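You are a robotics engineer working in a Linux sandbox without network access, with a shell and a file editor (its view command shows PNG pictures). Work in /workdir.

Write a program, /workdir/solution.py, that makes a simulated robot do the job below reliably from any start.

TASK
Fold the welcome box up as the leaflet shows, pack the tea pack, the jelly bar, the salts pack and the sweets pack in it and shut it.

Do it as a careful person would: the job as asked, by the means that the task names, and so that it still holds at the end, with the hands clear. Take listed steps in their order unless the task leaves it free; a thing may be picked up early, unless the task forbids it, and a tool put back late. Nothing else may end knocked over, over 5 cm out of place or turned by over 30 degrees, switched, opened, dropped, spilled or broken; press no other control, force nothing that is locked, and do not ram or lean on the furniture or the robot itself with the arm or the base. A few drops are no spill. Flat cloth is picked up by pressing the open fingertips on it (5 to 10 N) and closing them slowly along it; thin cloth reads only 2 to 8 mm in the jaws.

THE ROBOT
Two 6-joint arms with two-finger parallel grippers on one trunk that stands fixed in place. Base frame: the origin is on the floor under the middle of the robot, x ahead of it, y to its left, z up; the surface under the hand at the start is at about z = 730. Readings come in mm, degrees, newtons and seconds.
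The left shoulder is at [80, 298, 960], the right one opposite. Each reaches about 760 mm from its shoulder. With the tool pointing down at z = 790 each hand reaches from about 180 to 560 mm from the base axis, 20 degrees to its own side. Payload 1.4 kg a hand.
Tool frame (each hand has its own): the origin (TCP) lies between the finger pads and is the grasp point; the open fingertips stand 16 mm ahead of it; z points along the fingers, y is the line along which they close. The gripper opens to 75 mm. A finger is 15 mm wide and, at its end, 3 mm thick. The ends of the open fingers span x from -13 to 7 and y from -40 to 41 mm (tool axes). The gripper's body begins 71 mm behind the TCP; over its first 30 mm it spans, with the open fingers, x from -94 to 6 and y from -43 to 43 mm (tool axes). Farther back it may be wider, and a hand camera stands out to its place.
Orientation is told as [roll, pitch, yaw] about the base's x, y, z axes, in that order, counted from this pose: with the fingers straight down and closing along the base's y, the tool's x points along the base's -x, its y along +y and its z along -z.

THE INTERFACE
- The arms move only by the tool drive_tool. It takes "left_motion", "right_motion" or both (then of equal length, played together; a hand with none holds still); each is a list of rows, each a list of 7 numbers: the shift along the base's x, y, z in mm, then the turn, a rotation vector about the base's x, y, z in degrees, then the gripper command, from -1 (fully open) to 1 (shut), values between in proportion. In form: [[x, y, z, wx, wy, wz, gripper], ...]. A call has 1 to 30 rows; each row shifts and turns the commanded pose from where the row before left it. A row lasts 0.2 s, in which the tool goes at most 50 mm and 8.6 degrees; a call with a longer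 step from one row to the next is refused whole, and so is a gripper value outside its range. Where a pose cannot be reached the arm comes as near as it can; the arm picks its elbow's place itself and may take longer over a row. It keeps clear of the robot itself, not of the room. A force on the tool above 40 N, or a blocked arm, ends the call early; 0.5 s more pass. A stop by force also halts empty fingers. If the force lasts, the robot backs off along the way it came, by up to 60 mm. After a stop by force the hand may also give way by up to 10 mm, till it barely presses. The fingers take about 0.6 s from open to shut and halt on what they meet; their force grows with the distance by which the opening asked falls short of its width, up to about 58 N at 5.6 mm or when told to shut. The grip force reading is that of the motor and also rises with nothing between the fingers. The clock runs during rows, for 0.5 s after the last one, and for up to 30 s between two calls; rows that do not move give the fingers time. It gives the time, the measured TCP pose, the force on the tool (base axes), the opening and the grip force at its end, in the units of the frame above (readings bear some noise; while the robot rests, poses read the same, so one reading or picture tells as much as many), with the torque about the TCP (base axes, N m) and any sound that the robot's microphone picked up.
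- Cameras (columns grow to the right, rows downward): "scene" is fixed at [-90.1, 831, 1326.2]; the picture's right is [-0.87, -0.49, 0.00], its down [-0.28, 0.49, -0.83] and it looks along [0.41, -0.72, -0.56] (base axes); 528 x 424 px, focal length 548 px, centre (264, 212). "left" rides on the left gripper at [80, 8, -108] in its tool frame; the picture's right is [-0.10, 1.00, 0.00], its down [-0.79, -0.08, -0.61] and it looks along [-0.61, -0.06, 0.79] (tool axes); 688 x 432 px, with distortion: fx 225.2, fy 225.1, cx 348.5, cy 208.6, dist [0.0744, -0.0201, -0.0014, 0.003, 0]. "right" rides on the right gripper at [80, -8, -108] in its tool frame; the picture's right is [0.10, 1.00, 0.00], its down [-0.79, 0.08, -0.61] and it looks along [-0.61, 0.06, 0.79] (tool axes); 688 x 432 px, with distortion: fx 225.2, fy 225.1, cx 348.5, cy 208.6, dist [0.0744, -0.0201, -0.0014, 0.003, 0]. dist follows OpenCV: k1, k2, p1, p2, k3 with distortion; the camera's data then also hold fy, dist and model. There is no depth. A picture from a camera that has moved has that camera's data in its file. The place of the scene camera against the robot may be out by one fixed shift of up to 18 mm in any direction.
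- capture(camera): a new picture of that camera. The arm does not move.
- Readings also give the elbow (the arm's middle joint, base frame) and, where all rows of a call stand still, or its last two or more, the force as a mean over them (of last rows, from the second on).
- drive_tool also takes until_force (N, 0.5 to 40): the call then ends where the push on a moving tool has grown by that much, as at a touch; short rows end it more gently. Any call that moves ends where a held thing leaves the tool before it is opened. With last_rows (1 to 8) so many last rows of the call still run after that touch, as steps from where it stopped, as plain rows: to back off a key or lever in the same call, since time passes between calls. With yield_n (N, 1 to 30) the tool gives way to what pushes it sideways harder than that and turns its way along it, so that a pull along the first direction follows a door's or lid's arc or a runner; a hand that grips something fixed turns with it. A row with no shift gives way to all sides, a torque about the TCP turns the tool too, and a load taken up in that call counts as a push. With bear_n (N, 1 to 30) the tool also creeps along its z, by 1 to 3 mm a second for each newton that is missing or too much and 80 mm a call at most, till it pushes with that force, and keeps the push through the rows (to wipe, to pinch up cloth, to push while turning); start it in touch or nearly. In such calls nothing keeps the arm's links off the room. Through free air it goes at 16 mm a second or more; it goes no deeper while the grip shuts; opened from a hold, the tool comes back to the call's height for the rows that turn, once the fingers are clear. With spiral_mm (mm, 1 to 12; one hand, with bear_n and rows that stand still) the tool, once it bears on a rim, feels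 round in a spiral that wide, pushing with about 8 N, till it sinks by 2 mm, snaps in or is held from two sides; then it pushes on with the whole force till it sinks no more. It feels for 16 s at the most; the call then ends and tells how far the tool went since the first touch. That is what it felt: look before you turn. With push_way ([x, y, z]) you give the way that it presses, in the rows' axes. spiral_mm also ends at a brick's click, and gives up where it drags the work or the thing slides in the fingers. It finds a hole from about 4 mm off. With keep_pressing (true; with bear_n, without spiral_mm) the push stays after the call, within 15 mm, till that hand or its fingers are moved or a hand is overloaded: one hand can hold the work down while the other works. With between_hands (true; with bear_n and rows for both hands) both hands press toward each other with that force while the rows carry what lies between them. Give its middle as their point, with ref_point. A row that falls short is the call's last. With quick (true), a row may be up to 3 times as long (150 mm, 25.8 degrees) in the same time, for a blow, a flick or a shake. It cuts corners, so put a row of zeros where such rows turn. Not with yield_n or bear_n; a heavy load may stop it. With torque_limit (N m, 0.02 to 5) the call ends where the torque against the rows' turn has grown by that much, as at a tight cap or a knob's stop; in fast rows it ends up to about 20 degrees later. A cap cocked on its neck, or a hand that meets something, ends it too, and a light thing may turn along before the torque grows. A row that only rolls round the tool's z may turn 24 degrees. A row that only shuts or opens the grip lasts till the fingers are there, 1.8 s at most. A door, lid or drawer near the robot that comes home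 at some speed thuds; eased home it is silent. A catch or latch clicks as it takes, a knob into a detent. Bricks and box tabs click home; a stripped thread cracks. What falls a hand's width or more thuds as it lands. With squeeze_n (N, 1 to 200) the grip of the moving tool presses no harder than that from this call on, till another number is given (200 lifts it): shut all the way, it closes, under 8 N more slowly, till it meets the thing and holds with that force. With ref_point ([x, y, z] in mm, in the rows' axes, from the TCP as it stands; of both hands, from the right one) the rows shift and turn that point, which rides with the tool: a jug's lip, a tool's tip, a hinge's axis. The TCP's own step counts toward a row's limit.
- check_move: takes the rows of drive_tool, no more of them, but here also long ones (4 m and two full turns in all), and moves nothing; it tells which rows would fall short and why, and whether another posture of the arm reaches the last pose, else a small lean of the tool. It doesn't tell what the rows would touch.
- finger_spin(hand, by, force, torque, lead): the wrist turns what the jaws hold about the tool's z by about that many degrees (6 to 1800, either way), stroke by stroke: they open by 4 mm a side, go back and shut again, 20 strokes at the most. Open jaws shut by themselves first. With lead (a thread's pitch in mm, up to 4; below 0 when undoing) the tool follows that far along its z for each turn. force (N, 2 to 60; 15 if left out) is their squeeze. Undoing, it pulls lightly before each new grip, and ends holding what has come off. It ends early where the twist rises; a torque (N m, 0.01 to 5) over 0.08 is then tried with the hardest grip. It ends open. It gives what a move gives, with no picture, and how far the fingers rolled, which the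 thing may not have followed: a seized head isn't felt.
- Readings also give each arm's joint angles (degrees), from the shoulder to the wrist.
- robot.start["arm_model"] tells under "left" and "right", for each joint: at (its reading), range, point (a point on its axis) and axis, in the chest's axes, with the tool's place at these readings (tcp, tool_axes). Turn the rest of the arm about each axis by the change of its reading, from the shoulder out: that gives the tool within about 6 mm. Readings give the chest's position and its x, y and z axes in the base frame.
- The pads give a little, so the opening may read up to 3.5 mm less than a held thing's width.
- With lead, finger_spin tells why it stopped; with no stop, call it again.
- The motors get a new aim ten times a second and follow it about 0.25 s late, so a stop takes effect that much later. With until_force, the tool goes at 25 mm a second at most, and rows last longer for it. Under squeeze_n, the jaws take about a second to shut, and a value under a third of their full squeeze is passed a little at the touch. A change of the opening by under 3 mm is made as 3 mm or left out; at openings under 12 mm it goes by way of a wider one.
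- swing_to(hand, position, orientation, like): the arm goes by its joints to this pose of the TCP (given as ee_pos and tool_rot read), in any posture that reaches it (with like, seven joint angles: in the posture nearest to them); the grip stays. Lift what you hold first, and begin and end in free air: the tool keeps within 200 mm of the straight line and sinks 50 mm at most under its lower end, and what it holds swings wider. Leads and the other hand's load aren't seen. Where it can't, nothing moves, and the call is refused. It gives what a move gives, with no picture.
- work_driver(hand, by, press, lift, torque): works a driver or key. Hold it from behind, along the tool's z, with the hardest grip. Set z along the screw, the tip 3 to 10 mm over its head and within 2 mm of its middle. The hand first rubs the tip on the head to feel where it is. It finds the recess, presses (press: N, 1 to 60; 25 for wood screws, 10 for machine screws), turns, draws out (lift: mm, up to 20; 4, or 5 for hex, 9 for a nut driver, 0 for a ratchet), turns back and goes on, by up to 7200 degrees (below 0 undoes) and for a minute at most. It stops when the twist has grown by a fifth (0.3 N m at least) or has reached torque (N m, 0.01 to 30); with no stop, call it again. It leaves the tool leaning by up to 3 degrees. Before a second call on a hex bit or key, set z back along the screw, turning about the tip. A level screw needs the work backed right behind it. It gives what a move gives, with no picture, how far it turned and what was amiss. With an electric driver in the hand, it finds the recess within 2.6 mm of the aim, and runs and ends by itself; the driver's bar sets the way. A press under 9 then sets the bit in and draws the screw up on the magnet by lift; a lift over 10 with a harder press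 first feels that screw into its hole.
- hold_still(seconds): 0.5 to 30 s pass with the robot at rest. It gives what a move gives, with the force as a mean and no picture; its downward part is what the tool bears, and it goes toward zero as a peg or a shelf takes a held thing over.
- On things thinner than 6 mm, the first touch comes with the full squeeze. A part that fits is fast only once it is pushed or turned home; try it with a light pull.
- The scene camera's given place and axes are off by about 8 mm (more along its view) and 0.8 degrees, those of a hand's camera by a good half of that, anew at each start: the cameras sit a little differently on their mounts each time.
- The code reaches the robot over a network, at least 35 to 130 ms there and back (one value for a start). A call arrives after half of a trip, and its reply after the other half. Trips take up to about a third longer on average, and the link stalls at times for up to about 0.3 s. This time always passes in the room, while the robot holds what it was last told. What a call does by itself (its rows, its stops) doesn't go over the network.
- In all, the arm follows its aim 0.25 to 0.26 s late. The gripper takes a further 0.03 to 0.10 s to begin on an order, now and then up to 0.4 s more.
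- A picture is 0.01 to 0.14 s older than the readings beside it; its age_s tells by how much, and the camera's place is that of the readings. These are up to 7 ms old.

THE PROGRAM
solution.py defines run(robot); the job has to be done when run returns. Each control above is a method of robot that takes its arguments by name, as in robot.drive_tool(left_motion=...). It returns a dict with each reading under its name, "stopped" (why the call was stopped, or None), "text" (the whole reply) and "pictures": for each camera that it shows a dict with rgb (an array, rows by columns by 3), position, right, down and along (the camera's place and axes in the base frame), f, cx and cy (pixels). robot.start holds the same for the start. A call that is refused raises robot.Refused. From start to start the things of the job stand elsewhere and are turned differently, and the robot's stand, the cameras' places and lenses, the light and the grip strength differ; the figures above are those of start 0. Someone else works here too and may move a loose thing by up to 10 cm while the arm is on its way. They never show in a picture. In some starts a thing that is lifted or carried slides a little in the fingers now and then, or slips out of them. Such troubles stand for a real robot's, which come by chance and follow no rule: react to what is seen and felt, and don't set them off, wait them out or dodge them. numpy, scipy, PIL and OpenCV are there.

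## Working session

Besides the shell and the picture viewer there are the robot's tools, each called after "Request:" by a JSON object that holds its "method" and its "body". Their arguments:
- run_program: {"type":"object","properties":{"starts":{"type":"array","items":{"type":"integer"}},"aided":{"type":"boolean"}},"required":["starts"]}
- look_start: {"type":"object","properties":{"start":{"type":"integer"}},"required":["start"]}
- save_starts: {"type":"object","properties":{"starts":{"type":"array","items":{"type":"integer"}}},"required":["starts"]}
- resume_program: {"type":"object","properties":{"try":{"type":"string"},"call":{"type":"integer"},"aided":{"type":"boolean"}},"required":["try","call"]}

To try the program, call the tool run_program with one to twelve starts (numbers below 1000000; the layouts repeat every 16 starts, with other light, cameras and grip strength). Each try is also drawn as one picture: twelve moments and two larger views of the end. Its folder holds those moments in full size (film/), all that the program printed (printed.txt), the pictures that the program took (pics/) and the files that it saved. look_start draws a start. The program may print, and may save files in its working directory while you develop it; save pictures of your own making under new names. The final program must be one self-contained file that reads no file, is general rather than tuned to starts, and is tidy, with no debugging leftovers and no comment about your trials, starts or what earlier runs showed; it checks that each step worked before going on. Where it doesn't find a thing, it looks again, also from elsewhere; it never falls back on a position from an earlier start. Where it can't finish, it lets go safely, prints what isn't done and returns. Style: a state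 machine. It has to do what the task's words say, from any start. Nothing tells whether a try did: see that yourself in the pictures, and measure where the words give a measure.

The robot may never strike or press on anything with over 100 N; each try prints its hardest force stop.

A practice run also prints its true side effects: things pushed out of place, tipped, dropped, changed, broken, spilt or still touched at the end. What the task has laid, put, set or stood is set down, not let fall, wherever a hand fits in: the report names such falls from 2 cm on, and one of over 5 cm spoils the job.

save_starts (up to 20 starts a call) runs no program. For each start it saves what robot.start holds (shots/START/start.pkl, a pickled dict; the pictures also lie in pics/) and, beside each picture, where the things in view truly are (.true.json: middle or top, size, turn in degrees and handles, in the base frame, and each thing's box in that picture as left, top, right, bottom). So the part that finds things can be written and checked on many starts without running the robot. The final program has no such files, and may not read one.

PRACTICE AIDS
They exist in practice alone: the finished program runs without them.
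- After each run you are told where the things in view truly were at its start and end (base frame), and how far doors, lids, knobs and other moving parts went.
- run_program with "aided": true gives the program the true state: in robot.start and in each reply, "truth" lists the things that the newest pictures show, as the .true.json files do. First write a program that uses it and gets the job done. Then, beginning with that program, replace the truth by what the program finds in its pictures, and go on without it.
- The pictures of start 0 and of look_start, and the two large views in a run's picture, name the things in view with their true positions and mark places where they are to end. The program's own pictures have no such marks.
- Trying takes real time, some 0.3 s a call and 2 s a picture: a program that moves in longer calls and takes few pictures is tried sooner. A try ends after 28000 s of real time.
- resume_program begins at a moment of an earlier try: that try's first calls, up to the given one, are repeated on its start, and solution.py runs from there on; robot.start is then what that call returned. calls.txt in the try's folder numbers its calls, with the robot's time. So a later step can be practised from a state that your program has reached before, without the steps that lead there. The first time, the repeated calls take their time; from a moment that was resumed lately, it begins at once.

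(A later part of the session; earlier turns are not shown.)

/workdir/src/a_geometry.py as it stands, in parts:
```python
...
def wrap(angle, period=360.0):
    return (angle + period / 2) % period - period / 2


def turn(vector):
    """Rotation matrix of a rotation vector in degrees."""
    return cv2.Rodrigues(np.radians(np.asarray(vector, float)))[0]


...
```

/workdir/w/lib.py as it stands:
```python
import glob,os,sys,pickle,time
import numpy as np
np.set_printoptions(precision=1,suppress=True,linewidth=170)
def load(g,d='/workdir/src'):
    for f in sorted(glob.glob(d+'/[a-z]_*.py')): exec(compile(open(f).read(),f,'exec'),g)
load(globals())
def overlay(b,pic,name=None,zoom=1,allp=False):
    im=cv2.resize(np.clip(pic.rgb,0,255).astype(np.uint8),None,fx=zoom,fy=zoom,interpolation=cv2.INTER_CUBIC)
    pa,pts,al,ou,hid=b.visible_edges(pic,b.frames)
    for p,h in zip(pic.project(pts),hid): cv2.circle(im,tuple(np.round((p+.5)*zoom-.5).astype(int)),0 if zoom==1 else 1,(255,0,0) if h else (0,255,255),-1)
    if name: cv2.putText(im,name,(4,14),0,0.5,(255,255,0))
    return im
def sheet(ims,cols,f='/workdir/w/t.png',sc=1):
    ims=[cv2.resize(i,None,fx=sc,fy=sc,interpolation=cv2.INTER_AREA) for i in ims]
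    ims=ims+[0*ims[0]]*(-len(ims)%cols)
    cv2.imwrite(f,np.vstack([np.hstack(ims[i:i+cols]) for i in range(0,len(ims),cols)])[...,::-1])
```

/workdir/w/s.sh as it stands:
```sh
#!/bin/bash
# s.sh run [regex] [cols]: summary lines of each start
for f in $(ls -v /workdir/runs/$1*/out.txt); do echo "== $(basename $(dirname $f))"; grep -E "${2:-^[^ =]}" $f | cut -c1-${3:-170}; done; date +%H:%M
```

```bash
cd /workdir; cat src/g_walls.py src/h_sides.py
```

```text
# ----------------------------------------------------------------------------- front wall, back wall and ears

WALL_NAME = {FRONT: "front", BACK: "back"}
EAR_NAME = {FRONT: "front ear", BACK: "back ear"}


def at_edge(hands, side, edge, width, inward, z, pitch, lean, push=0, press=0, yaw=0, anchor=TIP):
    """The outer finger at the edge of a flat panel, pushing inward and pressing down."""
    point = vec(edge[0] + TIP[0] - anchor[0], edge[1] - inward, z)
    return hands.at(side, point, attitude(yaw, pitch, 0, lean), width, 1, (0, -push, -press), anchor)


def pry_up(hands, side, edge, width, push):
    """Lift a cut edge off the table with the heel of a finger, then slip the finger's tip under it."""
    def heel(inward, z, pitch=-6, push=0, press=0, yaw=-10):
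        return at_edge(hands, side, edge, width, inward, z, pitch, 5, push, press, yaw, HEEL)

    hands.move({side: heel(-40, 95, 5)})
    for _ in range(3):
        hands.move({side: heel(-10, 30)})
        hands.look(side)
        hands.move({side: [heel(-10, 0), heel(-8, 0, press=2), heel(1, 0, -6, push, 2)]}, speed=60, rest=1)
        hands.press_on(side, -Y, 0.5)
        hands.move({side: heel(1, 0, -6, push, 0.5)})
        hands.move({side: [heel(0, 3, -6, push), heel(0, 8, 10, push), heel(0, 10, 25, push)]}, speed=60)
        if hands.point(side)[1] > edge[1] - 18:
            tip = at_edge(hands, side, edge, width, 0, 0, 25, 8, push, 1.5, 4)
            hands.move({side: [heel(0, 10, 25, push, yaw=4), tip]}, speed=60)
        if hands.point(side)[1] > edge[1] - 20:
            return
        hands.move({side: hands.here(side).shifted(25 * Z)})
    raise Interrupted("the finger doesn't catch the edge")


def wall_axes(end, angle):
    """Directions up a wall and away from its inner face."""
    return vec(end * cosd(angle), 0, sind(angle)), vec(-end * sind(angle), 0, cosd(angle))


def on_ear(hands, side, end, wall, ear, slant, width=0, sense=1, back=0, press=0, lift=0, finger=0, spot=(30, 17)):
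    """The fingers on either face of an ear, slanting from its tip toward its wall's top."""
    up, inward = wall_axes(end, wall)
    along = Y * cosd(ear) + inward * sind(ear)
    z, x = -(cosd(slant) * along + sind(slant) * up), sense * (sind(slant) * along - cosd(slant) * up)
    point = vec(BASE_X * end, 90.5, CARD / 2) + spot[0] * up + spot[1] * along - back * z
    return hands.at(side, point, np.array([x, np.cross(z, x), z]).T, width, finger, lift * inward - press * Z, MID)


def lift_by_ear(hands, side, end, slant):
    """Pinch the ear of a flat wall and lift that wall to 42 degrees, while the other hand holds the base."""
    hold_down(hands, -side, *(((-30, 35), 17, -10, 10, 1.5) if end == BACK else ((-25, 35), 17, 0, 10)))
    edge, first_slant = (67 if end == BACK else -91, 140.5), 0 if end == BACK else 25
    pry_up(hands, side, edge, 60, 5)
    hands.move({side: [at_edge(hands, side, edge, 60, *key) for key in
                       ((3, 1, 15, 30, 3, 0.5), (15, 3, 5 + first_slant / 3, 57, 2), (27, 4, first_slant, 57, 1))]}, speed=70)

    def pose(wall, width, **more):
        return on_ear(hands, side, end, wall, 33, np.interp(wall, (0, 42), (first_slant, slant)), width, end, **more)

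    hands.move({side: [pose(0, width, finger=end) for width in (45, 30, 15, 4)]}, speed=25, rest=1)
    hands.move({side: [pose(wall, 4, lift=0.5 + wall / 13) for wall in (10, 20, 30, 42)]}, speed=60, rest=2)
    hands.move({side: [pose(42, 0, lift=3.5), pose(42, 0)]}, speed=60)
    let_go(hands, -side)
    hands.move({-side: parked(hands, -side).shifted(-side * 45 * Y)})


def pinch_ear(hands, side, end, wall, ear):
    """Pinch the ear of a wall that is part way up."""
    hands.move({side: on_ear(hands, side, end, wall, ear, 44, 50, back=70)})
    hands.look(side)
    hands.move({side: on_ear(hands, side, end, wall, ear, 44, 50)}, speed=80)
    hands.move({side: [on_ear(hands, side, end, wall, ear, 44, width) for width in (30, 15, 0)]}, rest=1)


def bend_over(hands, side, end, wall, ear, bend_place, rest_place):
    """Bend a wall by its pinched ear as far as it goes, so that it springs back to about upright."""
    def pose(wall, ear=-3, **more):
        return on_ear(hands, side, end, wall, ear, 44, **more)

    for share in carry(hands, bend_place, 3):
        hands.move({side: pose(wall + (100 - wall) * share, np.interp(share, (0, 0.7), (ear, -4)), press=1.5 * share)},
                   speed=80, spin=30)
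    hands.move({side: [pose(angle, press=np.interp(angle, (90, 150), (1, 3))) for angle in (113, 126, 139, 152)]},
               speed=80, spin=30)
    hands.wait(4)
    hands.move({side: [pose(angle) for angle in (135, 117, 100)]}, spin=35)
    hands.move({side: [pose(100 - 18 * share) for share in carry(hands, rest_place, 2)]}, speed=80, spin=30)
    hands.move({side: [pose(82, width=30), pose(82, width=30, back=60)]})
    hands.belief.expect(WALL_NAME[end], 80, 7)


def tip_up_front(hands, side):
    """Bend the flat front wall far enough for its ear to be pinched the other way round."""
    def pose(wall, **more):
        return on_ear(hands, side, FRONT, wall, 33, 37, sense=FRONT, **more)

    lift_by_ear(hands, side, FRONT, 37)
    hands.move({side: [pose(42 + 44 * share, press=1.5 * share) for share in carry(hands, vec(385, 0, 0), 3)]},
               speed=70, spin=30)
    hands.wait(3)
    hands.move({side: [pose(86 - 38 * share) for share in carry(hands, vec(408, 0, 0), 3)]}, spin=30)
    hands.move({side: [pose(48, width=30), pose(48, width=30, back=50)]})
    hands.belief.expect("front", 50, 7)
    hands.belief.expect(("front ear", side), 15, 7)


def fold_ear(hands, side, end, top=146):
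    """Sweep an ear inward with the shut fingers, well past square."""
    up, inward = wall_axes(end, hands.belief.angle(WALL_NAME[end]))

    def pose(ear, push=0, above=0, radius=38):
        along, ahead = Y * cosd(ear) + inward * sind(ear), inward * cosd(ear) - Y * sind(ear)
        point = vec(BASE_X * end, 90.5, CARD / 2 + above) + 27 * up + radius * along
        if end == BACK:
            frame = attitude(0, np.interp(ear, (0, 90), (28, 34)), 0, np.interp(ear, (20, 140), (46, 18)))
            return hands.at(side, point - (3 + 4 * abs(cosd(ear))) * ahead, frame, 0, 0, push * ahead, MID)
        frame = attitude(-90, np.interp(ear, (45, 100), (45, 40)), np.interp(ear, (0, 140), (-10, 14)))
        return hands.at(side, point - 4 * ahead, frame, 0, 0, push * ahead, HEEL)

    hands.move({side: pose(-15, 0, 45, 95)})
    hands.move({side: [pose(-20, 0, 8, 70), pose(-25, 0, 4)]}, speed=80)
    hands.move({side: [pose(ear, 0.3 + ear / 75) for ear in np.linspace(0, top, 9)]}, speed=70)
    hands.press_on(side, inward * cosd(top) - Y * sind(top))
    hands.wait(2)
    away = pose(66, 0, 35, 55).shifted(35 * side * turn(hands.belief.place[3] * Z)[:, 1])
    hands.move({side: [pose(ear) for ear in (119, 93, 66)] + [away]}, speed=100)
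    hands.belief.expect((EAR_NAME[end], side), 81, 7)


# ----------------------------------------------------------------------------- side walls

def under_side(hands, side, angle, push=0, out=0):
    """The outer finger on the outside of a side wall."""
    ahead = vec(0, -sind(angle), cosd(angle))
    point = vec(-15, BASE_Y + 48 * cosd(angle) + out, 48 * sind(angle)) - 1.5 * ahead
    return hands.at(side, point, attitude(0, 25, 0, np.interp(angle, (25, 90), (54, 30))), 70, 1, push * ahead)


def push_side_up(hands, side):
    """Get a finger under a side wall and push it upright."""
    edge = (-15, 209)
    if hands.belief.angle(("outer", side)) < 7:
        pry_up(hands, side, edge, 70, 4.5)
        keys = (0, 3, 25, 28, 3.5), (6, 5, 25, 54, 2), (45, 6, 25, 54, 1)
    else:
        keys = (-26, 70, 25, 54), (-16, 25, 25, 54), (-11, 7, 25, 54), (45, 7, 25, 54)
    hands.move({side: [at_edge(hands, side, edge, 70, *key) for key in keys]}, speed=70)
    hands.move({side: [under_side(hands, side, angle, 0.5 + angle / 50) for angle in np.linspace(15, 85, 5)]},
               speed=70, rest=2)


def raise_side(hands, side):
    """Bend a side wall up; it springs back to about 35 degrees."""
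    push_side_up(hands, side)
    away = under_side(hands, side, 30, out=85).shifted(70 * Z)
    hands.move({side: [under_side(hands, side, *key) for key in ((55,), (35,), (30, 0, 60))] + [away]}, speed=110)
    hands.belief.expect(("outer", side), 35, 7)


def stand_front(hands, side):
    """With one finger pressing on the base, close the other against the front wall till that is upright."""
    def pose(x, z, width, press=0):
        return hands.at(side, (x, 55, z), attitude(-90, 22, 4), width, 1, (0.2 * press, 0, -press))

    x = min(-4, OPEN - 8 - BASE_X - WALL * cosd(hands.belief.angle("front")))
    hands.move({side: [beside(hands, side, OPEN), pose(x, 110, OPEN)]})
    hands.look(side)
    hands.move({side: pose(x, 22, OPEN)}, speed=110)
    hands.move({side: [pose(x + 3, 0, OPEN), pose(x + 3, CARD, OPEN, 15)]}, speed=80)
    for _ in range(2):
        x = hands.point(side)[0]
        if hands.arms[side].width > x + BASE_X + 0.5:
            hands.move({side: pose(x, CARD, x + BASE_X - 1.5, 15)}, speed=20, rest=2)
    hands.belief.expect("front", 87, 3)


def stand_back(hands, side):
    """Pinch the back ear, pull its wall upright and press the carton down by it."""
    def pose(wall, width=0, ear=84, above=0, press=0):
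        up, inward = wall_axes(BACK, wall)
        point = vec(BASE_X, 90.5, above) + 20 * up + 30 * (Y * cosd(ear) + inward * sind(ear))
        return hands.at(side, point, attitude(0, wall - 47), width, 0, (0.2 * press, 0, -press), MID)

    wall = hands.belief.angle("back")
    hands.move({side: pose(wall, 36, above=60).shifted(-25 * X)})
    hands.look(side)
    wall = hands.belief.angle("back")
    hands.move({side: [pose(wall, 36, above=30), pose(wall, 36)]}, speed=80)
    hands.move({side: pose(wall, 0, 88)}, rest=3, squeeze_n=45)
    if not 0.4 < hands.arms[side].width < 4:
        raise Interrupted("the back ear isn't in the fingers")
    hands.move({side: [pose(angle, 0, 90, press=(angle - 55) / 10) for angle in np.linspace(wall, 88, 4)[1:]]}, speed=50)
    hands.move({side: pose(88, 0, 90, press=13)}, speed=70)
    hands.belief.expect("back", 88, 2)
    hands.belief.expect(("back ear", side), 90, 2)


def release_front(hands, side):
    goal = hands.goal[side]
    hands.move({side: hands.here(side, goal.anchor)}, speed=100)
    spot = hands.point(side)
    hands.move({side: [hands.at(side, spot + vec(-4, 0, z), attitude(-90, 22, 4), 72, 1) for z in (8, 110)]}, speed=120)
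    hands.move({side: [beside(hands, side, 70), parked(hands, side)]})
    hands.belief.expect("front", 82, 3)


def release_pinch(hands, *sides):
    """Take the push off, then open and lift."""
    hands.move({side: hands.goal[side].shifted((hands.miss(side)[2] + 1) * Z) for side in sides}, speed=100)
    goals = dict(hands.goal)
    hands.move({side: goals[side].shifted(width=36) for side in sides}, rest=1, squeeze_n=200)
    hands.move({side: goals[side].shifted(90 * Z - 20 * X, width=36) for side in sides}, speed=100)
    park(hands, *sides)


def on_side_wall(hands, side, z, width=0, press=0):
    return hands.at(side, (-18, 90.5, z), attitude(0, 27), width, push=(0.2 * press, 0, -press))


def roll_side(hands, side):
    """The inner finger rolls the inner wall over the ears, while the outer finger backs the outer wall.

    The first of the two creases gives first if the finger presses close to it. It can be bent
    past square only while the outer wall leans away from the ears.
    """
    def way(angle):
        return vec(cosd(angle), sind(angle))

    def on_inner_wall(outer, top, inner, radius, off=1):
        return (vec(BASE_Y, CARD / 2) + WALL * way(outer) + 5 * way(outer + top)
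                + radius * way(outer + top + inner) + off * way(outer + top + inner - 90))

    def pose(point, lean, width, push=(0, 0), pitch=25, x=-15):
        return hands.at(side, (x, *point), attitude(0, pitch, 0, lean), width, -1, (0, *push))

    def key(outer, top, inner, radius, lean, push, inward=0, gap=1.5, width=None):
        point = on_inner_wall(outer, top, inner, radius)
        if width is None:
            width = (gap - (point - (BASE_Y, CARD / 2)) @ way(outer - 90)) / sind(outer + lean)
        return pose(point, lean, width, push * way(outer + top + inner + 90) - (inward, 0))

    if hands.belief.angle(("top", side)) + hands.belief.angle(("inner", side)) > 45:
        push_side_up(hands, side)
        keys = [(86, 20, 50, 16, 34, 0, 2), (80, 42, 60, 14, 30, 1, 1), (68, 68, 62, 15, 32, 5, 0),
                (58, 92, 60, 17, 36, 5.5, -0.5), (74, 70, 58, 20, 28, 2, 1), (90, 65, 58, 24, 16, 2, 2)]
    else:
        hands.move({side: [pose((215, 100), 55, 30, pitch=15, x=0), pose((190, 42), 58, 0, pitch=15, x=0)]})
        hands.move({side: pose(on_inner_wall(36, 0, 0, 19, 14), 58, 0, pitch=20, x=0)}, speed=100)
        hands.move({side: [key(51, 0, 0, 15, 52, 0.3, width=0), key(68, 2, 2, 15, 40, 0.7, width=0),
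                           key(74, 2, 2, 15, 34, 0.7, width=30), key(88, 5, 4, 15, 32, 1.6, width=30)]}, speed=70)
        keys = [(91, 14, 8, 15, 30, 4.2, 0, 0, 30), (91, 30, 10, 16, 26, 4.5, 0, 0, 30), (90, 48, 10, 17, 24, 4.4, 0.3, 8),
                (90, 63, 10, 18, 26, 4.2, 0.3, 5), (78, 78, 10, 19, 30, 4, -0.3, 3), (66, 92, 11, 20, 34, 4, -0.7),
                (58, 102, 11, 20, 36, 4, -0.8), (74, 82, 7, 22, 30, 2.5, 0.3), (90, 70, 8, 24, 26, 2.5, 1),
                (90, 88, 14, 26, 24, 3.8, 0.8), (90, 90, 35, 28, 16, 3.5, 0.5)]
    for step in keys + [(90, 88, 55, 28, 7, 2.8), (90, 88, 72, 28, 0, 2), (90, 88, 84, 28, 0, 1)]:
        hands.move({side: key(*step)}, speed=50)
        if hands.arms[side].force[2] > 13:
            return False
    return True


def pinch_flat(hands, side):
    """Pinch the doubled wall flat; False if it isn't between the fingers."""
    hands.move({side: on_side_wall(hands, side, 26)}, rest=5, squeeze_n=14)
    for _ in range(2):
        if hands.arms[side].width > 7.5:
            hands.move({side: [on_side_wall(hands, side, z, 18) for z in (hands.point(side)[2], 14)]}, speed=60)
            hands.move({side: on_side_wall(hands, side, 14)}, rest=4, squeeze_n=38)
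    return 3.5 < hands.arms[side].width < 7.5


def stroke_down(hands, side, *squeezes):
    """Stroke the pinched inner wall down until its tabs click into their slots."""
    for squeeze in squeezes:
        if hands.clicks >= 2:
            break
        if hands.point(side)[2] < 25:
            hands.move({side: [on_side_wall(hands, side, z, 8) for z in (hands.point(side)[2], 32)]}, speed=60)
        hands.move({side: on_side_wall(hands, side, 30)}, rest=3, squeeze_n=squeeze)
        for z, press in ((26, 0.9 * squeeze), (16, min(1.2 * squeeze, 24))):
            if hands.clicks < 2:
                hands.move({side: on_side_wall(hands, side, z, 0, press)}, speed=60, rest=1)
        hands.move({side: on_side_wall(hands, side, hands.point(side)[2] + 2, 0, 6)}, speed=100)
    return hands.clicks >= 2


def pinch_side_walls(hands, *sides):
    hands.move({side: on_side_wall(hands, side, 95, 50) for side in sides})
    for side in sides:
        hands.look(side)
    hands.move({side: on_side_wall(hands, side, 22, 40) for side in sides}, speed=90)
    hands.move({side: on_side_wall(hands, side, 22) for side in sides}, rest=3, squeeze_n=40)


def clamp_side_wall(hands, side):
    """Hold the carton down by a locked side wall."""
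    pinch_side_walls(hands, side)
    hands.move({side: on_side_wall(hands, side, hands.point(side)[2], 0, 14)}, speed=80)


def move_by_walls(hands, target):
    """Slide the carton by its pinched side walls."""
    heights, paths = {side: hands.point(side)[2] for side in SIDES}, {side: [] for side in SIDES}
    hands.move({side: on_side_wall(hands, side, heights[side]) for side in SIDES}, speed=80)
    for _ in carry(hands, target, 3):
        for side in SIDES:
            paths[side].append(on_side_wall(hands, side, heights[side]))
    hands.move(paths, speed=70, spin=20, rest=1)
```

View /workdir/runs/084_start0/film.png

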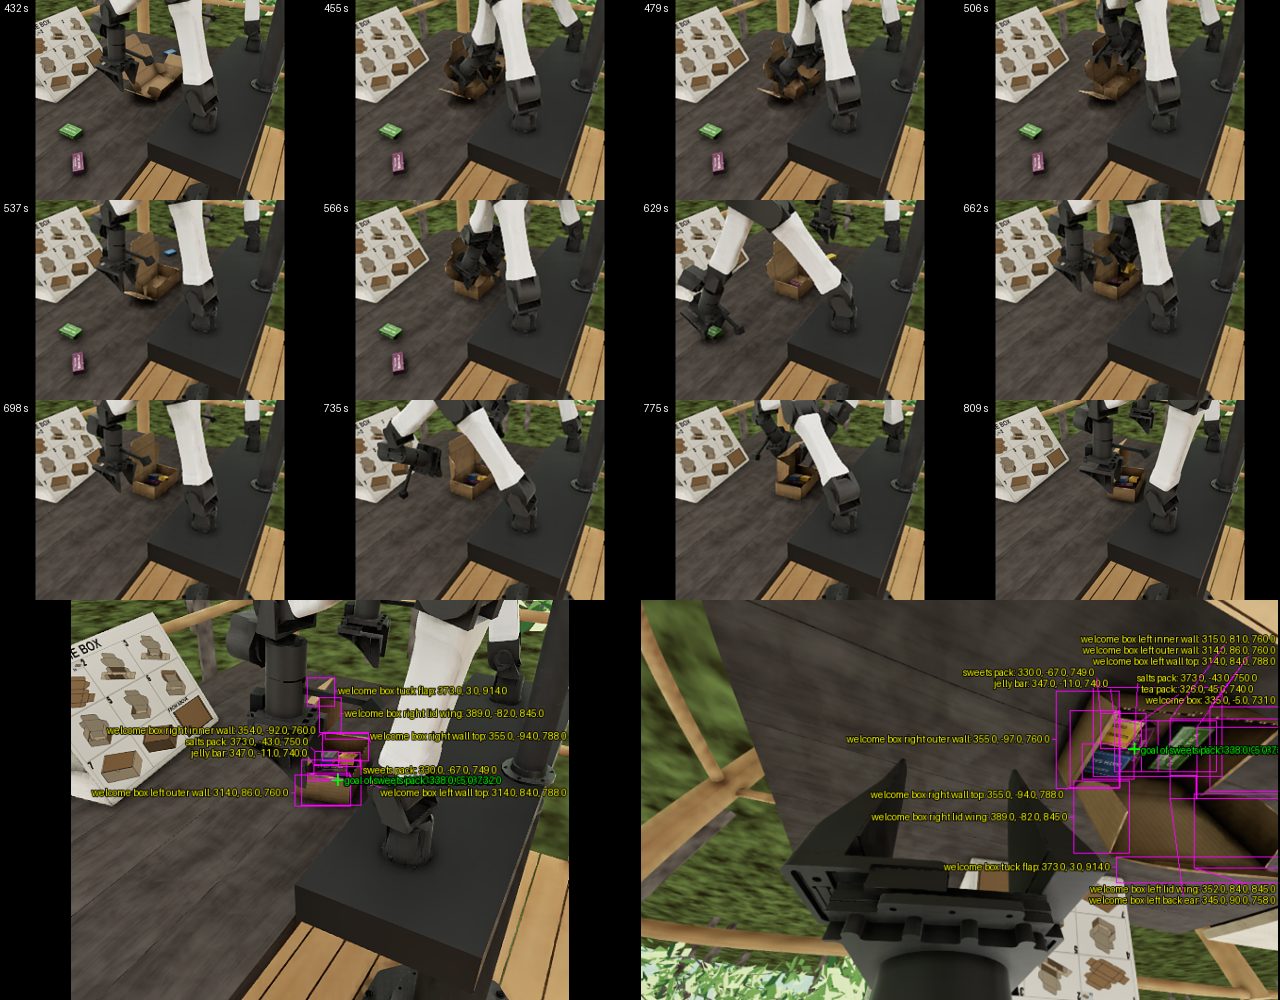

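```bash
cd /workdir; bash w/s.sh 084 '^[^ =]|LOST|click' 170 | head -70; cat w/aid.py | head -150
```

```text
== 084_start0
resume (np.float64(0.0), '/workdir/runs/083_start0/mark_387.pkl')
# PACK 387-414 t=622 B(379 -6 0)-2 LFE=90 LIW=92 LOW=90 LWT=88 RFE=90 RIW=92 RLW=-12 ROW=90 RWT=87
# PACK 414-439 t=649 B(378 -2 0)-3 LFE=90 LIW=92 LOW=90 LWT=88 RFE=90 RIW=92 RLW=-12 ROW=90 RWT=87
# PACK 439-464 t=675 B(381 0 0)-3 LFE=90 LIW=92 LOW=90 LWT=88 RFE=90 RIW=92 RLW=-12 ROW=90 RWT=87
# PACK 464-489 t=701 B(386 0 0)-4 LFE=90 LIW=92 LOW=90 LWT=88 RFE=90 RIW=92 RLW=-12 ROW=90 RWT=87
# WINGS 489-504 t=732 B(393 3 0)-5 LFE=90 LIW=92 LLW=62 LOW=90 LWT=88 RFE=90 RIW=92 RLW=61 ROW=90 RWT=87
# WINGS 504-515 t=752 B(393 3 0)-5 LFE=90 LIW=92 LLW=96 LOW=90 LWT=88 RFE=90 RIW=92 RLW=96 ROW=90 RWT=87
= 539 review 0.13 LOST err (57 12 -18) LID~90/nan TF~90/nan RLW~95/86
# LID 515-544 t=804 B(335 -5 0)13 LFE=90 LIW=91 LLW=95 LOW=90 LWT=88 RBE=90 RFE=90 RIW=93 RLW=86 ROW=90 RWT=87
Gave up: shutting the lid didn't work. Not done: shutting the lid
18:37
"""dev wrapper: logging, truth, checkpoints"""
import sys; sys.path.insert(0,'/workdir/w')
from lib import *
import builtins,re,traceback
def short(n):
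    w=n.replace('welcome box ','').split(); return ''.join(x[0] for x in w).upper() if len(w)>1 or w[0]!='lid' else 'LID'
def fm(v): return '('+' '.join(f'{round(x)}' for x in v)+')'
def cname(n):
    return {'front':'FW','back':'BW','lid':'LID','tuck':'TF'}[n] if isinstance(n,str) else 'LR'[n[1]<0]+{'front ear':'FE','back ear':'BE','wing':'LW','outer':'OW','top':'WT','inner':'IW'}[n[0]]
class Spy:
    def __init__(s,robot):
        s.r=robot; s.start=robot.start; s.Refused=robot.Refused; s.n=0; s.T={}; s.now=[]; s.t=0; s.note(robot.start)
    def note(s,r):
        s.t=r.get('time_s',s.t)
        if r.get('truth'):
            s.now=r['truth']
            for t in r['truth']: s.T[t['name']]=t
    def __getattr__(s,k):
        f=getattr(s.r,k)
        def g(**kw):
            try: r=f(**kw)
            finally: s.n+=1
            s.note(r); s.last=r; return r
        return g
    def A(s,T=None): return {short(t['name']):t['now'] for t in (s.now if T is None else T) if 'now' in t}
    def ang(s):
        b=s.T.get('welcome box')
        if not b: return ''
        return f"B{fm(np.array(b['centre'])-(0,0,731))}{wrap(b['yaw']+90):.0f}"+(f"/{b['tilt']}" if b['tilt'] else '')+' '+' '.join(f"{k}={v:.0f}" for k,v in sorted(s.A().items()) if abs(v)>2.5)
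def where():
    f=sys._getframe(2)
    while f.f_code.co_filename.endswith(('d_motion.py','aid.py')) or f.f_code.co_name[0]=='<': f=f.f_back
    return f'{f.f_code.co_name}:{f.f_lineno}'
_drive,_look,_picture,_review,_step,_spot,_inspect=Hands.drive,Hands.look,Hands.picture,Hands.review,Job.step,Pack.spot,Job.inspect
CFG=dict(until=None,job=None,strict=0)
def drive(s,rows,opt):
    goals=dict(s.goal); c=s.clicks
    nt=s.note; first=[]
    def note(r):
        nt(r)
        if not first:
            first.append(r); first.append(' | '.join(f"{NAME[h][0]}{fm(s.point(h))} e{fm(s.miss(h))} F{fm(s.arms[h].force)}"+(f" w{s.arms[h].width:.1f}" if 0.5<s.arms[h].width<74 else '') for h in rows)+' '+s.robot.ang())
        return r
    s.note=note
    try: ok=_drive(s,rows,opt)
    finally: del s.note
    r=first[0]
    print(' ',s.robot.n,where(),first[1],r.get('heard',''))
    if not ok: print('!!',s.robot.n,where(),(r['stopped'] or '')[:70],*(fm(r[NAME[h]+'_contact_force']) for h in SIDES),' '.join(l[l.find('row'):][:130] for l in r['text'].split('\n') if 'out of reach' in l))
    return ok
def picture(s,side):
    p=_picture(s,side); n=p.n=s.robot.n; p.truth=s.robot.now
    pickle.dump(dict(side=side,state=dump(s),truth=s.robot.now,where=where(),data={k:v for k,v in s.robot.last['pictures'][NAME[side]].items()}),open(f'p{n:03d}.pkl','wb'))
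    return p
def perr(s):
    t=s.robot.T.get('welcome box'); b=s.belief
    return fm(np.r_[b.place[:2]-t['centre'][:2],wrap(b.place[3]-t['yaw']-90)]) if t else ''
def look(s,side):
    p0=s.here(side).point; p=_look(s,side); b=s.belief
    cv2.imwrite(f'o{p.n:03d}.jpg',overlay(b,p,f'{p.n} {NAME[side]}')[...,::-1]); A=s.robot.A()
    print(' ',p.n,where(),'look',NAME[side][0],'d',fm(s.here(side).point-p0),'err',perr(s),' '.join(f'{cname(n)}~{b.angle(n):.0f}/{A[cname(n)]:.0f}' for n in CREASES if cname(n) in A and abs(b.angle(n)-A[cname(n)])>4))
    return p
def review(s,pictures,creases=(),places=None,needed=.3):
    pickle.dump(dict(state=dump(s),pics=[p.n for p in pictures],creases=creases,places=places,needed=needed),open(f'r{pictures[0].n:03d}.pkl','wb'))
    ok=_review(s,pictures,creases,places,needed); b=s.belief; A={}
    for p in pictures: cv2.imwrite(f'o{p.n:03d}.jpg',overlay(b,p,f'{p.n} {NAME[p.side]}')[...,::-1]); A.update(s.robot.A(p.truth))
    print('=',pictures[0].n,'review',f'{b.agreement:.2f}','' if ok else 'LOST','err',perr(s),' '.join(f"{cname(n)}~{b.angle(n):.0f}/{A.get(cname(n),np.nan):.0f}" for n in CREASES if n in creases and max(abs(b.angle(n)),abs(A.get(cname(n),0)))>3 or abs(b.angle(n)-A.get(cname(n),b.angle(n)))>6))
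    return ok
def spot(s,pictures,*a):
    ok=_spot(s,pictures,*a); t=CFG['job'].hands.robot.T.get(s.name)
    if ok or not a: print('  spot',s.name[:3],*((fm(s.place),f'{s.doubt:.1f}','err',fm(np.r_[s.place[:2]-t['centre'][:2],wrap(s.place[2]-t['yaw'],180)]) if t else '') if ok else ['none']))
    return ok
def step(s):
    r=s.hands.robot; CFG['job']=s
    pickle.dump(dict(job=dumpjob(s),n=r.n,t=r.t,T=r.T),open(f'mark_{r.n}.pkl','wb')); n=r.n; st=s.state
    if CFG['until'] and s.state.name==CFG['until']: s.state=State.DONE; return
    if CFG['strict'] and s.attempts['recovery']>=CFG['strict']: s.state=State.DONE; return
    _step(s)
    if r.n>n: print('#',st.name,f'{n}-{r.n} t={r.t:.0f}',r.ang())
Hands.drive,Hands.look,Hands.picture,Hands.review,Job.step,Pack.spot=drive,look,picture,review,step,spot
def dump(s): return pickle.dumps({k:v for k,v in s.__dict__.items() if k not in('robot','reply','note')})
def undump(robot,blob):
    s=Hands.__new__(Hands); s.__dict__.update(pickle.loads(blob)); s.robot=robot; return s
def dumpjob(j): return dump(j.hands),pickle.dumps({k:v for k,v in j.__dict__.items() if k not in('hands','belief')})
def resume(robot,run,n):
    m=pickle.load(open(glob.glob(f'/workdir/runs/{run}*/mark_{n}.pkl')[0],'rb')); robot.n=m['n']; robot.T={**m['T'],**robot.T}
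    j=Job(robot); j.hands=undump(robot,m['job'][0]); j.belief=j.hands.belief; j.__dict__.update(pickle.loads(m['job'][1])); CFG['job']=j; return j
def main(f):
    def run(robot):
        o=open('out.txt','w',buffering=1); p=builtins.print
        builtins.print=lambda *a,**k: p(*a,**{**k,'file':o})
        try: f(Spy(robot))
        except Exception: print('EXC',traceback.format_exc())
        builtins.print=p
    return run
def auto(robot,runs='*'):
    """fresh job, or the checkpoint whose time matches the resumed moment"""
    t=robot.start['time_s']
    if t<1: return Job(robot)
    best=None
    for f in glob.glob(f'/workdir/runs/{runs}*/mark_*.pkl'):
        m=pickle.load(open(f,'rb'))
        d=abs(m['t']-t)
        if d<40:
            a=pickle.loads(m['job'][0])['arms']; d=d*.2+sum(np.abs(a[s].joints-np.array(robot.start[NAME[s]+'_joint angles'])[JOINTS]).sum() for s in SIDES)
            if best is None or d<best[0]: best=(d,f,m)
    print('resume',best[:2]); m=best[2]; robot.n=m['n']; robot.T={**m['T'],**robot.T}
    j=Job(robot); j.hands=undump(robot,m['job'][0]); j.belief=j.hands.belief; j.__dict__.update(pickle.loads(m['job'][1])); CFG['job']=j; return j
```

```bash
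cd /workdir; cat w/g.sh w/f.sh; grep -n "" runs/084_start0/out.txt | sed -n '3,200p' | sed -E 's/ (LFE|LIW|LOW|LWT|RFE|RIW|ROW|RWT|LBE|RBE|FW|BW)=[-0-9]+//g; s/^[0-9]+: +//' | awk '$1>=387 && $1<=489 || /spot/' | grep -E 'stow|pick|spot|hover' | cut -c1-130
```

```text
#!/bin/bash
# g.sh run_start regex strip [tail] [head]
grep -E "$2" /workdir/runs/$1*/out.txt | grep -v ' look ' | sed -E "s/ (${3:-XX})=-?[0-9]+//g; s/ +$//; s/^ +//; s/ ([a-z_]{6})[a-z_]*:[0-9]*/ \1/; s/ e\([^)]*\)/$([ -n "$E" ] && echo '&')/g; s/ B\([^)]*\)-?[0-9]*/$([ -n "$B" ] && echo '&')/" | tail -n +${4:-1} | head -${5:-30} | cut -c1-130
#!/bin/bash
# f.sh run a b [cols] [strip]: log lines of calls a..b, at most 45
awk -v a=$2 -v b=$3 '/^  spot/ && on {print} /^(  |!! |= )[0-9]/ {n=($1=="!!"||$1=="=")?$2:$1; on=(n>=a && n<=b); if(on) print}' /workdir/runs/$1*/out.txt | sed -E "s/ ($5)=-?[0-9]+//g; s/ +$//; s/^  //; s/ ([a-z_]{6})[a-z_]*:/ \1:/; s/ e\([^)]*\)/$([ -n "$E" ] && echo '&')/g" | cut -c1-${4:-150} | head -${N:-45}; echo
390 hover:51 l(-45 503 76) e(-2 2 -3) F(0 0 1) w53.9 B(379 -6 0)-2 RLW=-12 
391 hover:52 look l d (-1 -4 0) err (-1 4 0) 
spot jel (363 505 -44) 1.1 err (-1 3 0)
392 pick:67 l(-35 509 31) e(-3 3 -2) F(0 0 0) w53.9 B(379 -6 0)-2 RLW=-12 
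393 pick:68 l(-33 506 31) e(-3 3 -4) F(1 1 0) w53.9 B(379 -6 0)-2 RLW=-12 
394 pick:68 l(-31 505 32) e(-1 3 -5) F(-1 0 0) w53.9 B(379 -6 0)-2 RLW=-12 
395 pick:69 l(-32 509 7) e(1 3 -1) F(1 0 1) w53.9 B(379 -6 0)-2 RLW=-12 
396 pick:70 l(-31 509 9) e(2 6 -2) F(0 2 1) w53.9 B(379 -6 0)-2 RLW=-12 
397 pick:70 l(-32 508 8) e(3 8 -2) F(1 1 1) w53.9 B(379 -6 0)-2 RLW=-12 
398 pick:71 l(-33 509 8) e(0 3 -1) F(-1 0 -1) w30.1 B(379 -6 0)-2 RLW=-12 
399 pick:73 l(-35 505 28) e(-3 0 -6) F(0 0 -2) w29.7 B(379 -6 0)-2 RLW=-12 
400 stow:124 l(-16 193 38) e(-1 3 2) F(0 0 -2) w29.7 B(379 -6 0)-2 RLW=-12 
401 stow:125 look l d (1 1 0) err (-1 3 0) 
402 stow:127 l(-7 19 80) e(-1 9 -2) F(-1 1 -1) w29.7 B(379 -6 0)-2 
403 stow:128 look l d (4 1 1) err (-2 3 0) 
404 stow:129 l(3 13 32) e(-1 3 0) F(0 0 0) w29.7 B(379 -6 0)-2 
405 stow:130 l(4 11 31) e(-2 4 -1) F(-2 0 0) w29.7 B(379 -6 0)-2 
406 stow:130 l(5 9 32) e(-1 4 -2) F(0 2 0) w29.7 B(379 -6 0)-2 
407 stow:131 l(4 11 10) e(0 2 0) F(-1 0 -1) w29.7 B(379 -6 0)-2 
408 stow:133 l(4 11 9) e(0 1 -2) F(0 0 0) w37.2 B(379 -6 0)-2 
409 stow:134 l(-6 13 109) e(0 4 -6) F(1 -1 -1) w37.2 B(379 -6 0)-2 
417 hover:51 l(84 417 78) e(-1 2 -1) F(-1 0 0) w66.0 B(379 -6 0)-2 RLW=-12 
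418 hover:52 look l d (0 0 0) err (0 4 0) 
spot tea (485 412 0) 1.4 err (-1 4 0)
419 pick:67 l(91 421 35) e(0 3 2) F(0 0 0) w66.0 B(379 -6 0)-2 RLW=-12 
420 pick:68 l(91 419 33) e(1 3 2) F(0 0 1) w66.0 B(379 -6 0)-2 RLW=-12 
421 pick:69 l(91 421 10) e(1 3 1) F(-1 0 1) w66.0 B(379 -6 0)-2 RLW=-12 
422 pick:70 l(89 419 8) e(0 4 0) F(0 0 0) w66.0 B(379 -6 0)-2 RLW=-12 
423 pick:71 l(91 421 9) e(1 3 0) F(0 0 2) w41.8 B(379 -6 0)-2 RLW=-12 
424 pick:73 l(87 419 30) e(-3 1 -5) F(0 0 -1) w41.1 B(379 -6 0)-2 RLW=-12 
425 stow:124 l(-18 193 33) e(-3 3 -3) F(0 0 0) w41.1 B(379 -6 0)-2 RLW=-12 
426 stow:125 look l d (1 0 0) err (0 3 0) 
427 stow:127 l(-7 55 83) e(-1 3 1) F(-2 1 0) w41.1 B(379 -6 0)-2 
428 stow:128 look l d (4 1 1) err (-2 3 0) 
429 stow:129 l(3 57 32) e(-1 5 0) F(-1 1 0) w41.1 B(379 -6 0)-2 
430 stow:130 l(4 53 31) e(-2 5 -2) F(-1 2 1) w41.1 B(379 -6 0)-2 
431 stow:130 l(5 51 32) e(0 4 -1) F(1 0 0) w41.1 B(379 -6 0)-2 
432 stow:131 l(3 54 12) e(-1 2 2) F(-1 0 2) w41.1 B(379 -6 0)-2 
433 stow:133 l(5 54 12) e(1 1 1) F(0 0 1) w48.2 B(378 -2 0)-3 
434 stow:134 l(-9 56 111) e(-3 4 -4) F(0 0 0) w48.0 B(378 -2 0)-3 
442 hover:51 r(6 336 78) e(-2 -1 0) F(0 1 0) B(378 -2 0)-3 RLW=-12 
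443 hover:52 look r d (0 0 0) err (1 4 0) 
spot swe (366 -330 71) 1.0 err (-1 4 1)
444 pick:67 r(13 336 34) e(-1 -1 1) F(1 0 0) B(378 -2 0)-3 RLW=-12 
445 pick:68 r(13 337 32) e(-3 -3 0) F(-1 1 0) B(378 -2 0)-3 RLW=-12 
446 pick:68 r(15 334 33) e(-2 -2 1) F(0 0 0) B(378 -2 0)-3 RLW=-12 
447 pick:69 r(14 336 10) e(0 -1 1) F(0 0 0) B(378 -2 0)-3 
448 pick:71 r(13 336 9) e(-1 -1 0) F(1 1 0) w55.7 B(378 -2 0)-3 
449 pick:73 r(10 335 33) e(-5 0 -2) F(0 0 -1) w55.7 B(378 -2 0)-3 RLW=-12 
450 stow:124 r(-8 192 37) e(-1 -2 1) F(0 1 0) w55.7 B(378 -2 0)-3 RLW=-12 
451 stow:125 look r d (1 -1 0) err (1 5 -1) 
452 stow:127 r(-20 46 79) e(1 -3 -3) F(-2 -1 -1) w55.7 B(378 -2 0)-3 RLW=-12 
453 stow:128 look r d (4 -3 -1) err (-1 5 -1) 
454 stow:129 r(-11 46 33) e(-1 -3 1) F(1 0 -1) w55.7 B(378 -2 0)-3 RLW=-12 
455 stow:130 r(-13 44 31) e(-3 -4 0) F(0 0 0) w55.7 B(378 -2 0)-3 RLW=-12 
456 stow:130 r(-9 42 33) e(-1 -3 1) F(-1 0 0) w55.7 B(378 -2 0)-3 RLW=-12 
457 stow:131 r(-8 41 27) e(3 1 17) F(-2 -3 9) w55.7 B(378 -2 0)-3 RLW=-12 
458 stow:133 r(-6 38 26) e(5 4 15) F(-1 -1 5) w62.9 B(382 1 0)-3 RLW=-12 
459 stow:134 r(-23 45 114) e(-2 -2 -1) F(0 0 -1) w63.1 B(381 0 0)-3 RLW=-12 
467 hover:51 r(108 325 77) e(-1 1 -2) F(0 0 0) B(381 0 0)-3 RLW=-12 
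468 hover:52 look r d (0 0 0) err (1 4 0) 
spot sal (484 -327 70) 1.7 err (-2 5 1)
469 pick:67 r(112 324 34) e(0 -1 1) F(0 -1 1) B(381 0 0)-3 RLW=-12 
470 pick:68 r(112 323 32) e(0 -1 1) F(0 0 0) B(381 0 0)-3 RLW=-12 
471 pick:69 r(111 325 11) e(-1 -1 2) F(0 0 0) B(381 0 0)-3 RLW=-12 
472 pick:70 r(111 324 8) e(-2 -2 2) F(1 0 0) B(381 0 0)-3 RLW=-12 
473 pick:71 r(111 325 8) e(-1 -2 0) F(0 0 -1) w61.6 B(381 0 0)-3 RLW=-12 
474 pick:73 r(109 325 31) e(-3 -2 -4) F(0 -1 0) w61.6 B(381 0 0)-3 RLW=-12 
475 stow:124 r(-27 194 32) e(-4 -4 -4) F(0 0 -1) w61.6 B(381 0 0)-3 RLW=-12 
476 stow:125 look r d (0 -2 -1) err (0 5 0) 
477 stow:127 r(5 45 80) e(-2 -2 -2) F(0 -2 -1) w61.6 B(381 0 0)-3 RLW=-12 
478 stow:128 look r d (3 -3 0) err (-1 5 -1) 
479 stow:129 r(14 44 33) e(-3 -1 1) F(0 0 2) w61.6 B(381 0 0)-3 RLW=-12 
480 stow:130 r(16 42 33) e(-4 0 1) F(0 -1 -1) w61.6 B(381 0 0)-3 RLW=-12 
481 stow:130 r(18 43 33) e(-3 0 2) F(0 0 1) w61.6 B(381 0 0)-3 RLW=-12 
482 stow:131 r(24 38 29) e(7 5 19) F(-2 -1 6) w61.6 B(388 4 0)-4 RLW=-12 
483 stow:133 r(24 37 29) e(7 6 18) F(-1 0 4) w69.1 B(388 4 0)-4 RLW=-12 
484 stow:134 r(5 46 114) e(-2 -3 -1) F(0 0 0) w69.1 B(386 0 0)-4 RLW=-12 
```

```bash
cd /workdir; cat w/ov.py; cat > w/tp.py <<'EOF'
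"""truth of packs in the box frame at each picture: tp.py run a b"""
import sys; sys.path.insert(0,'/workdir/w')
import glob,pickle,numpy as np
from lib import *
d=glob.glob(f'/workdir/runs/{sys.argv[1]}*')[0]; T={}; last=''
for f in sorted(glob.glob(d+'/p[0-9]*.pkl')):
    n=int(f.split('/p')[-1][:-4]); p=pickle.load(open(f,'rb'))
    for t in p['truth']: T[t['name']]=t
    if not int(sys.argv[2])<=n<=int(sys.argv[3]) or 'welcome box' not in T: continue
    b=T['welcome box']; R=turn((b['yaw']+90)*Z); s=''
    for t in p['truth']:
        if t['name'][0]!='w' and 'lea' not in t['name']:
            q=(np.array(t['centre'])-b['centre'])@R
            if abs(q[1])<120: s+=f" {t['name'][:3]}({q[0]:.0f} {q[1]:.0f} {q[2]:.0f}){wrap(t['yaw']-b['yaw']-90,180):.0f}"+(f"/{t['tilt']}" if t['tilt'] else '')
    if s!=last: print(n,p['where'],s)
    last=s
EOF
python3 w/tp.py 084 400 545; python3 w/ov.py 2 0.9 084:453 084:461 084:478 084:486
```

```text
from lib import *
ims=[]
for a in sys.argv[3:]:
    r,n=a.split(':'); f=glob.glob(f'/workdir/runs/{r}/o{int(n):03d}.jpg')
    if f: im=cv2.imread(f[0])[...,::-1].copy()
    else: im=pickle.load(open(f'/workdir/runs/{r}/p{int(n):03d}.pkl','rb'))['data']['rgb'].copy()
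    cv2.putText(im,a,(4,30),0,.5,(255,255,0)); ims.append(im)
sheet(ims,int(sys.argv[1]),sc=float(sys.argv[2]))
403 stow:128  jel(-2 19 82)0
412 inspect:64  jel(5 11 9)0
428 stow:128  tea(-4 56 83)0/6 jel(5 11 9)0
437 inspect:64  tea(3 51 9)1 jel(11 -9 9)15
453 stow:128  tea(3 51 9)1 jel(11 -9 9)15 swe(-23 -47 77)89/4
462 inspect:64  tea(2 51 9)1 jel(11 -8 9)14 swe(-16 -49 20)-89/23
478 stow:128  tea(2 51 9)1 jel(11 -8 9)14 sal(20 -48 77)89/7 swe(-16 -49 20)-89/23
487 inspect:64  tea(2 52 9)1 jel(11 -8 9)15 sal(28 -43 19)-88/17 swe(-17 -49 20)-89/23
502 inspect:64  tea(2 50 9)1 jel(11 -9 9)15 sal(28 -45 19)-88/17 swe(-17 -51 20)-88/23
513 inspect:64  tea(1 50 9)2 jel(10 -8 9)14 sal(28 -45 19)-87/17 swe(-16 -53 19)-88/21
539 inspect:64  tea(2 51 9)1 jel(10 -9 9)14 sal(28 -46 19)-87/17 swe(-19 -59 18)89/18Traceback (most recent call last):
  File "/workdir/w/ov.py", line 6, in <module>
    else: im=pickle.load(open(f'/workdir/runs/{r}/p{int(n):03d}.pkl','rb'))['data']['rgb'].copy()
                         ~~~~^^^^^^^^^^^^^^^^^^^^^^^^^^^^^^^^^^^^^^^^^^^^^
FileNotFoundError: [Errno 2] No such file or directory: '/workdir/runs/084/p453.pkl'
```

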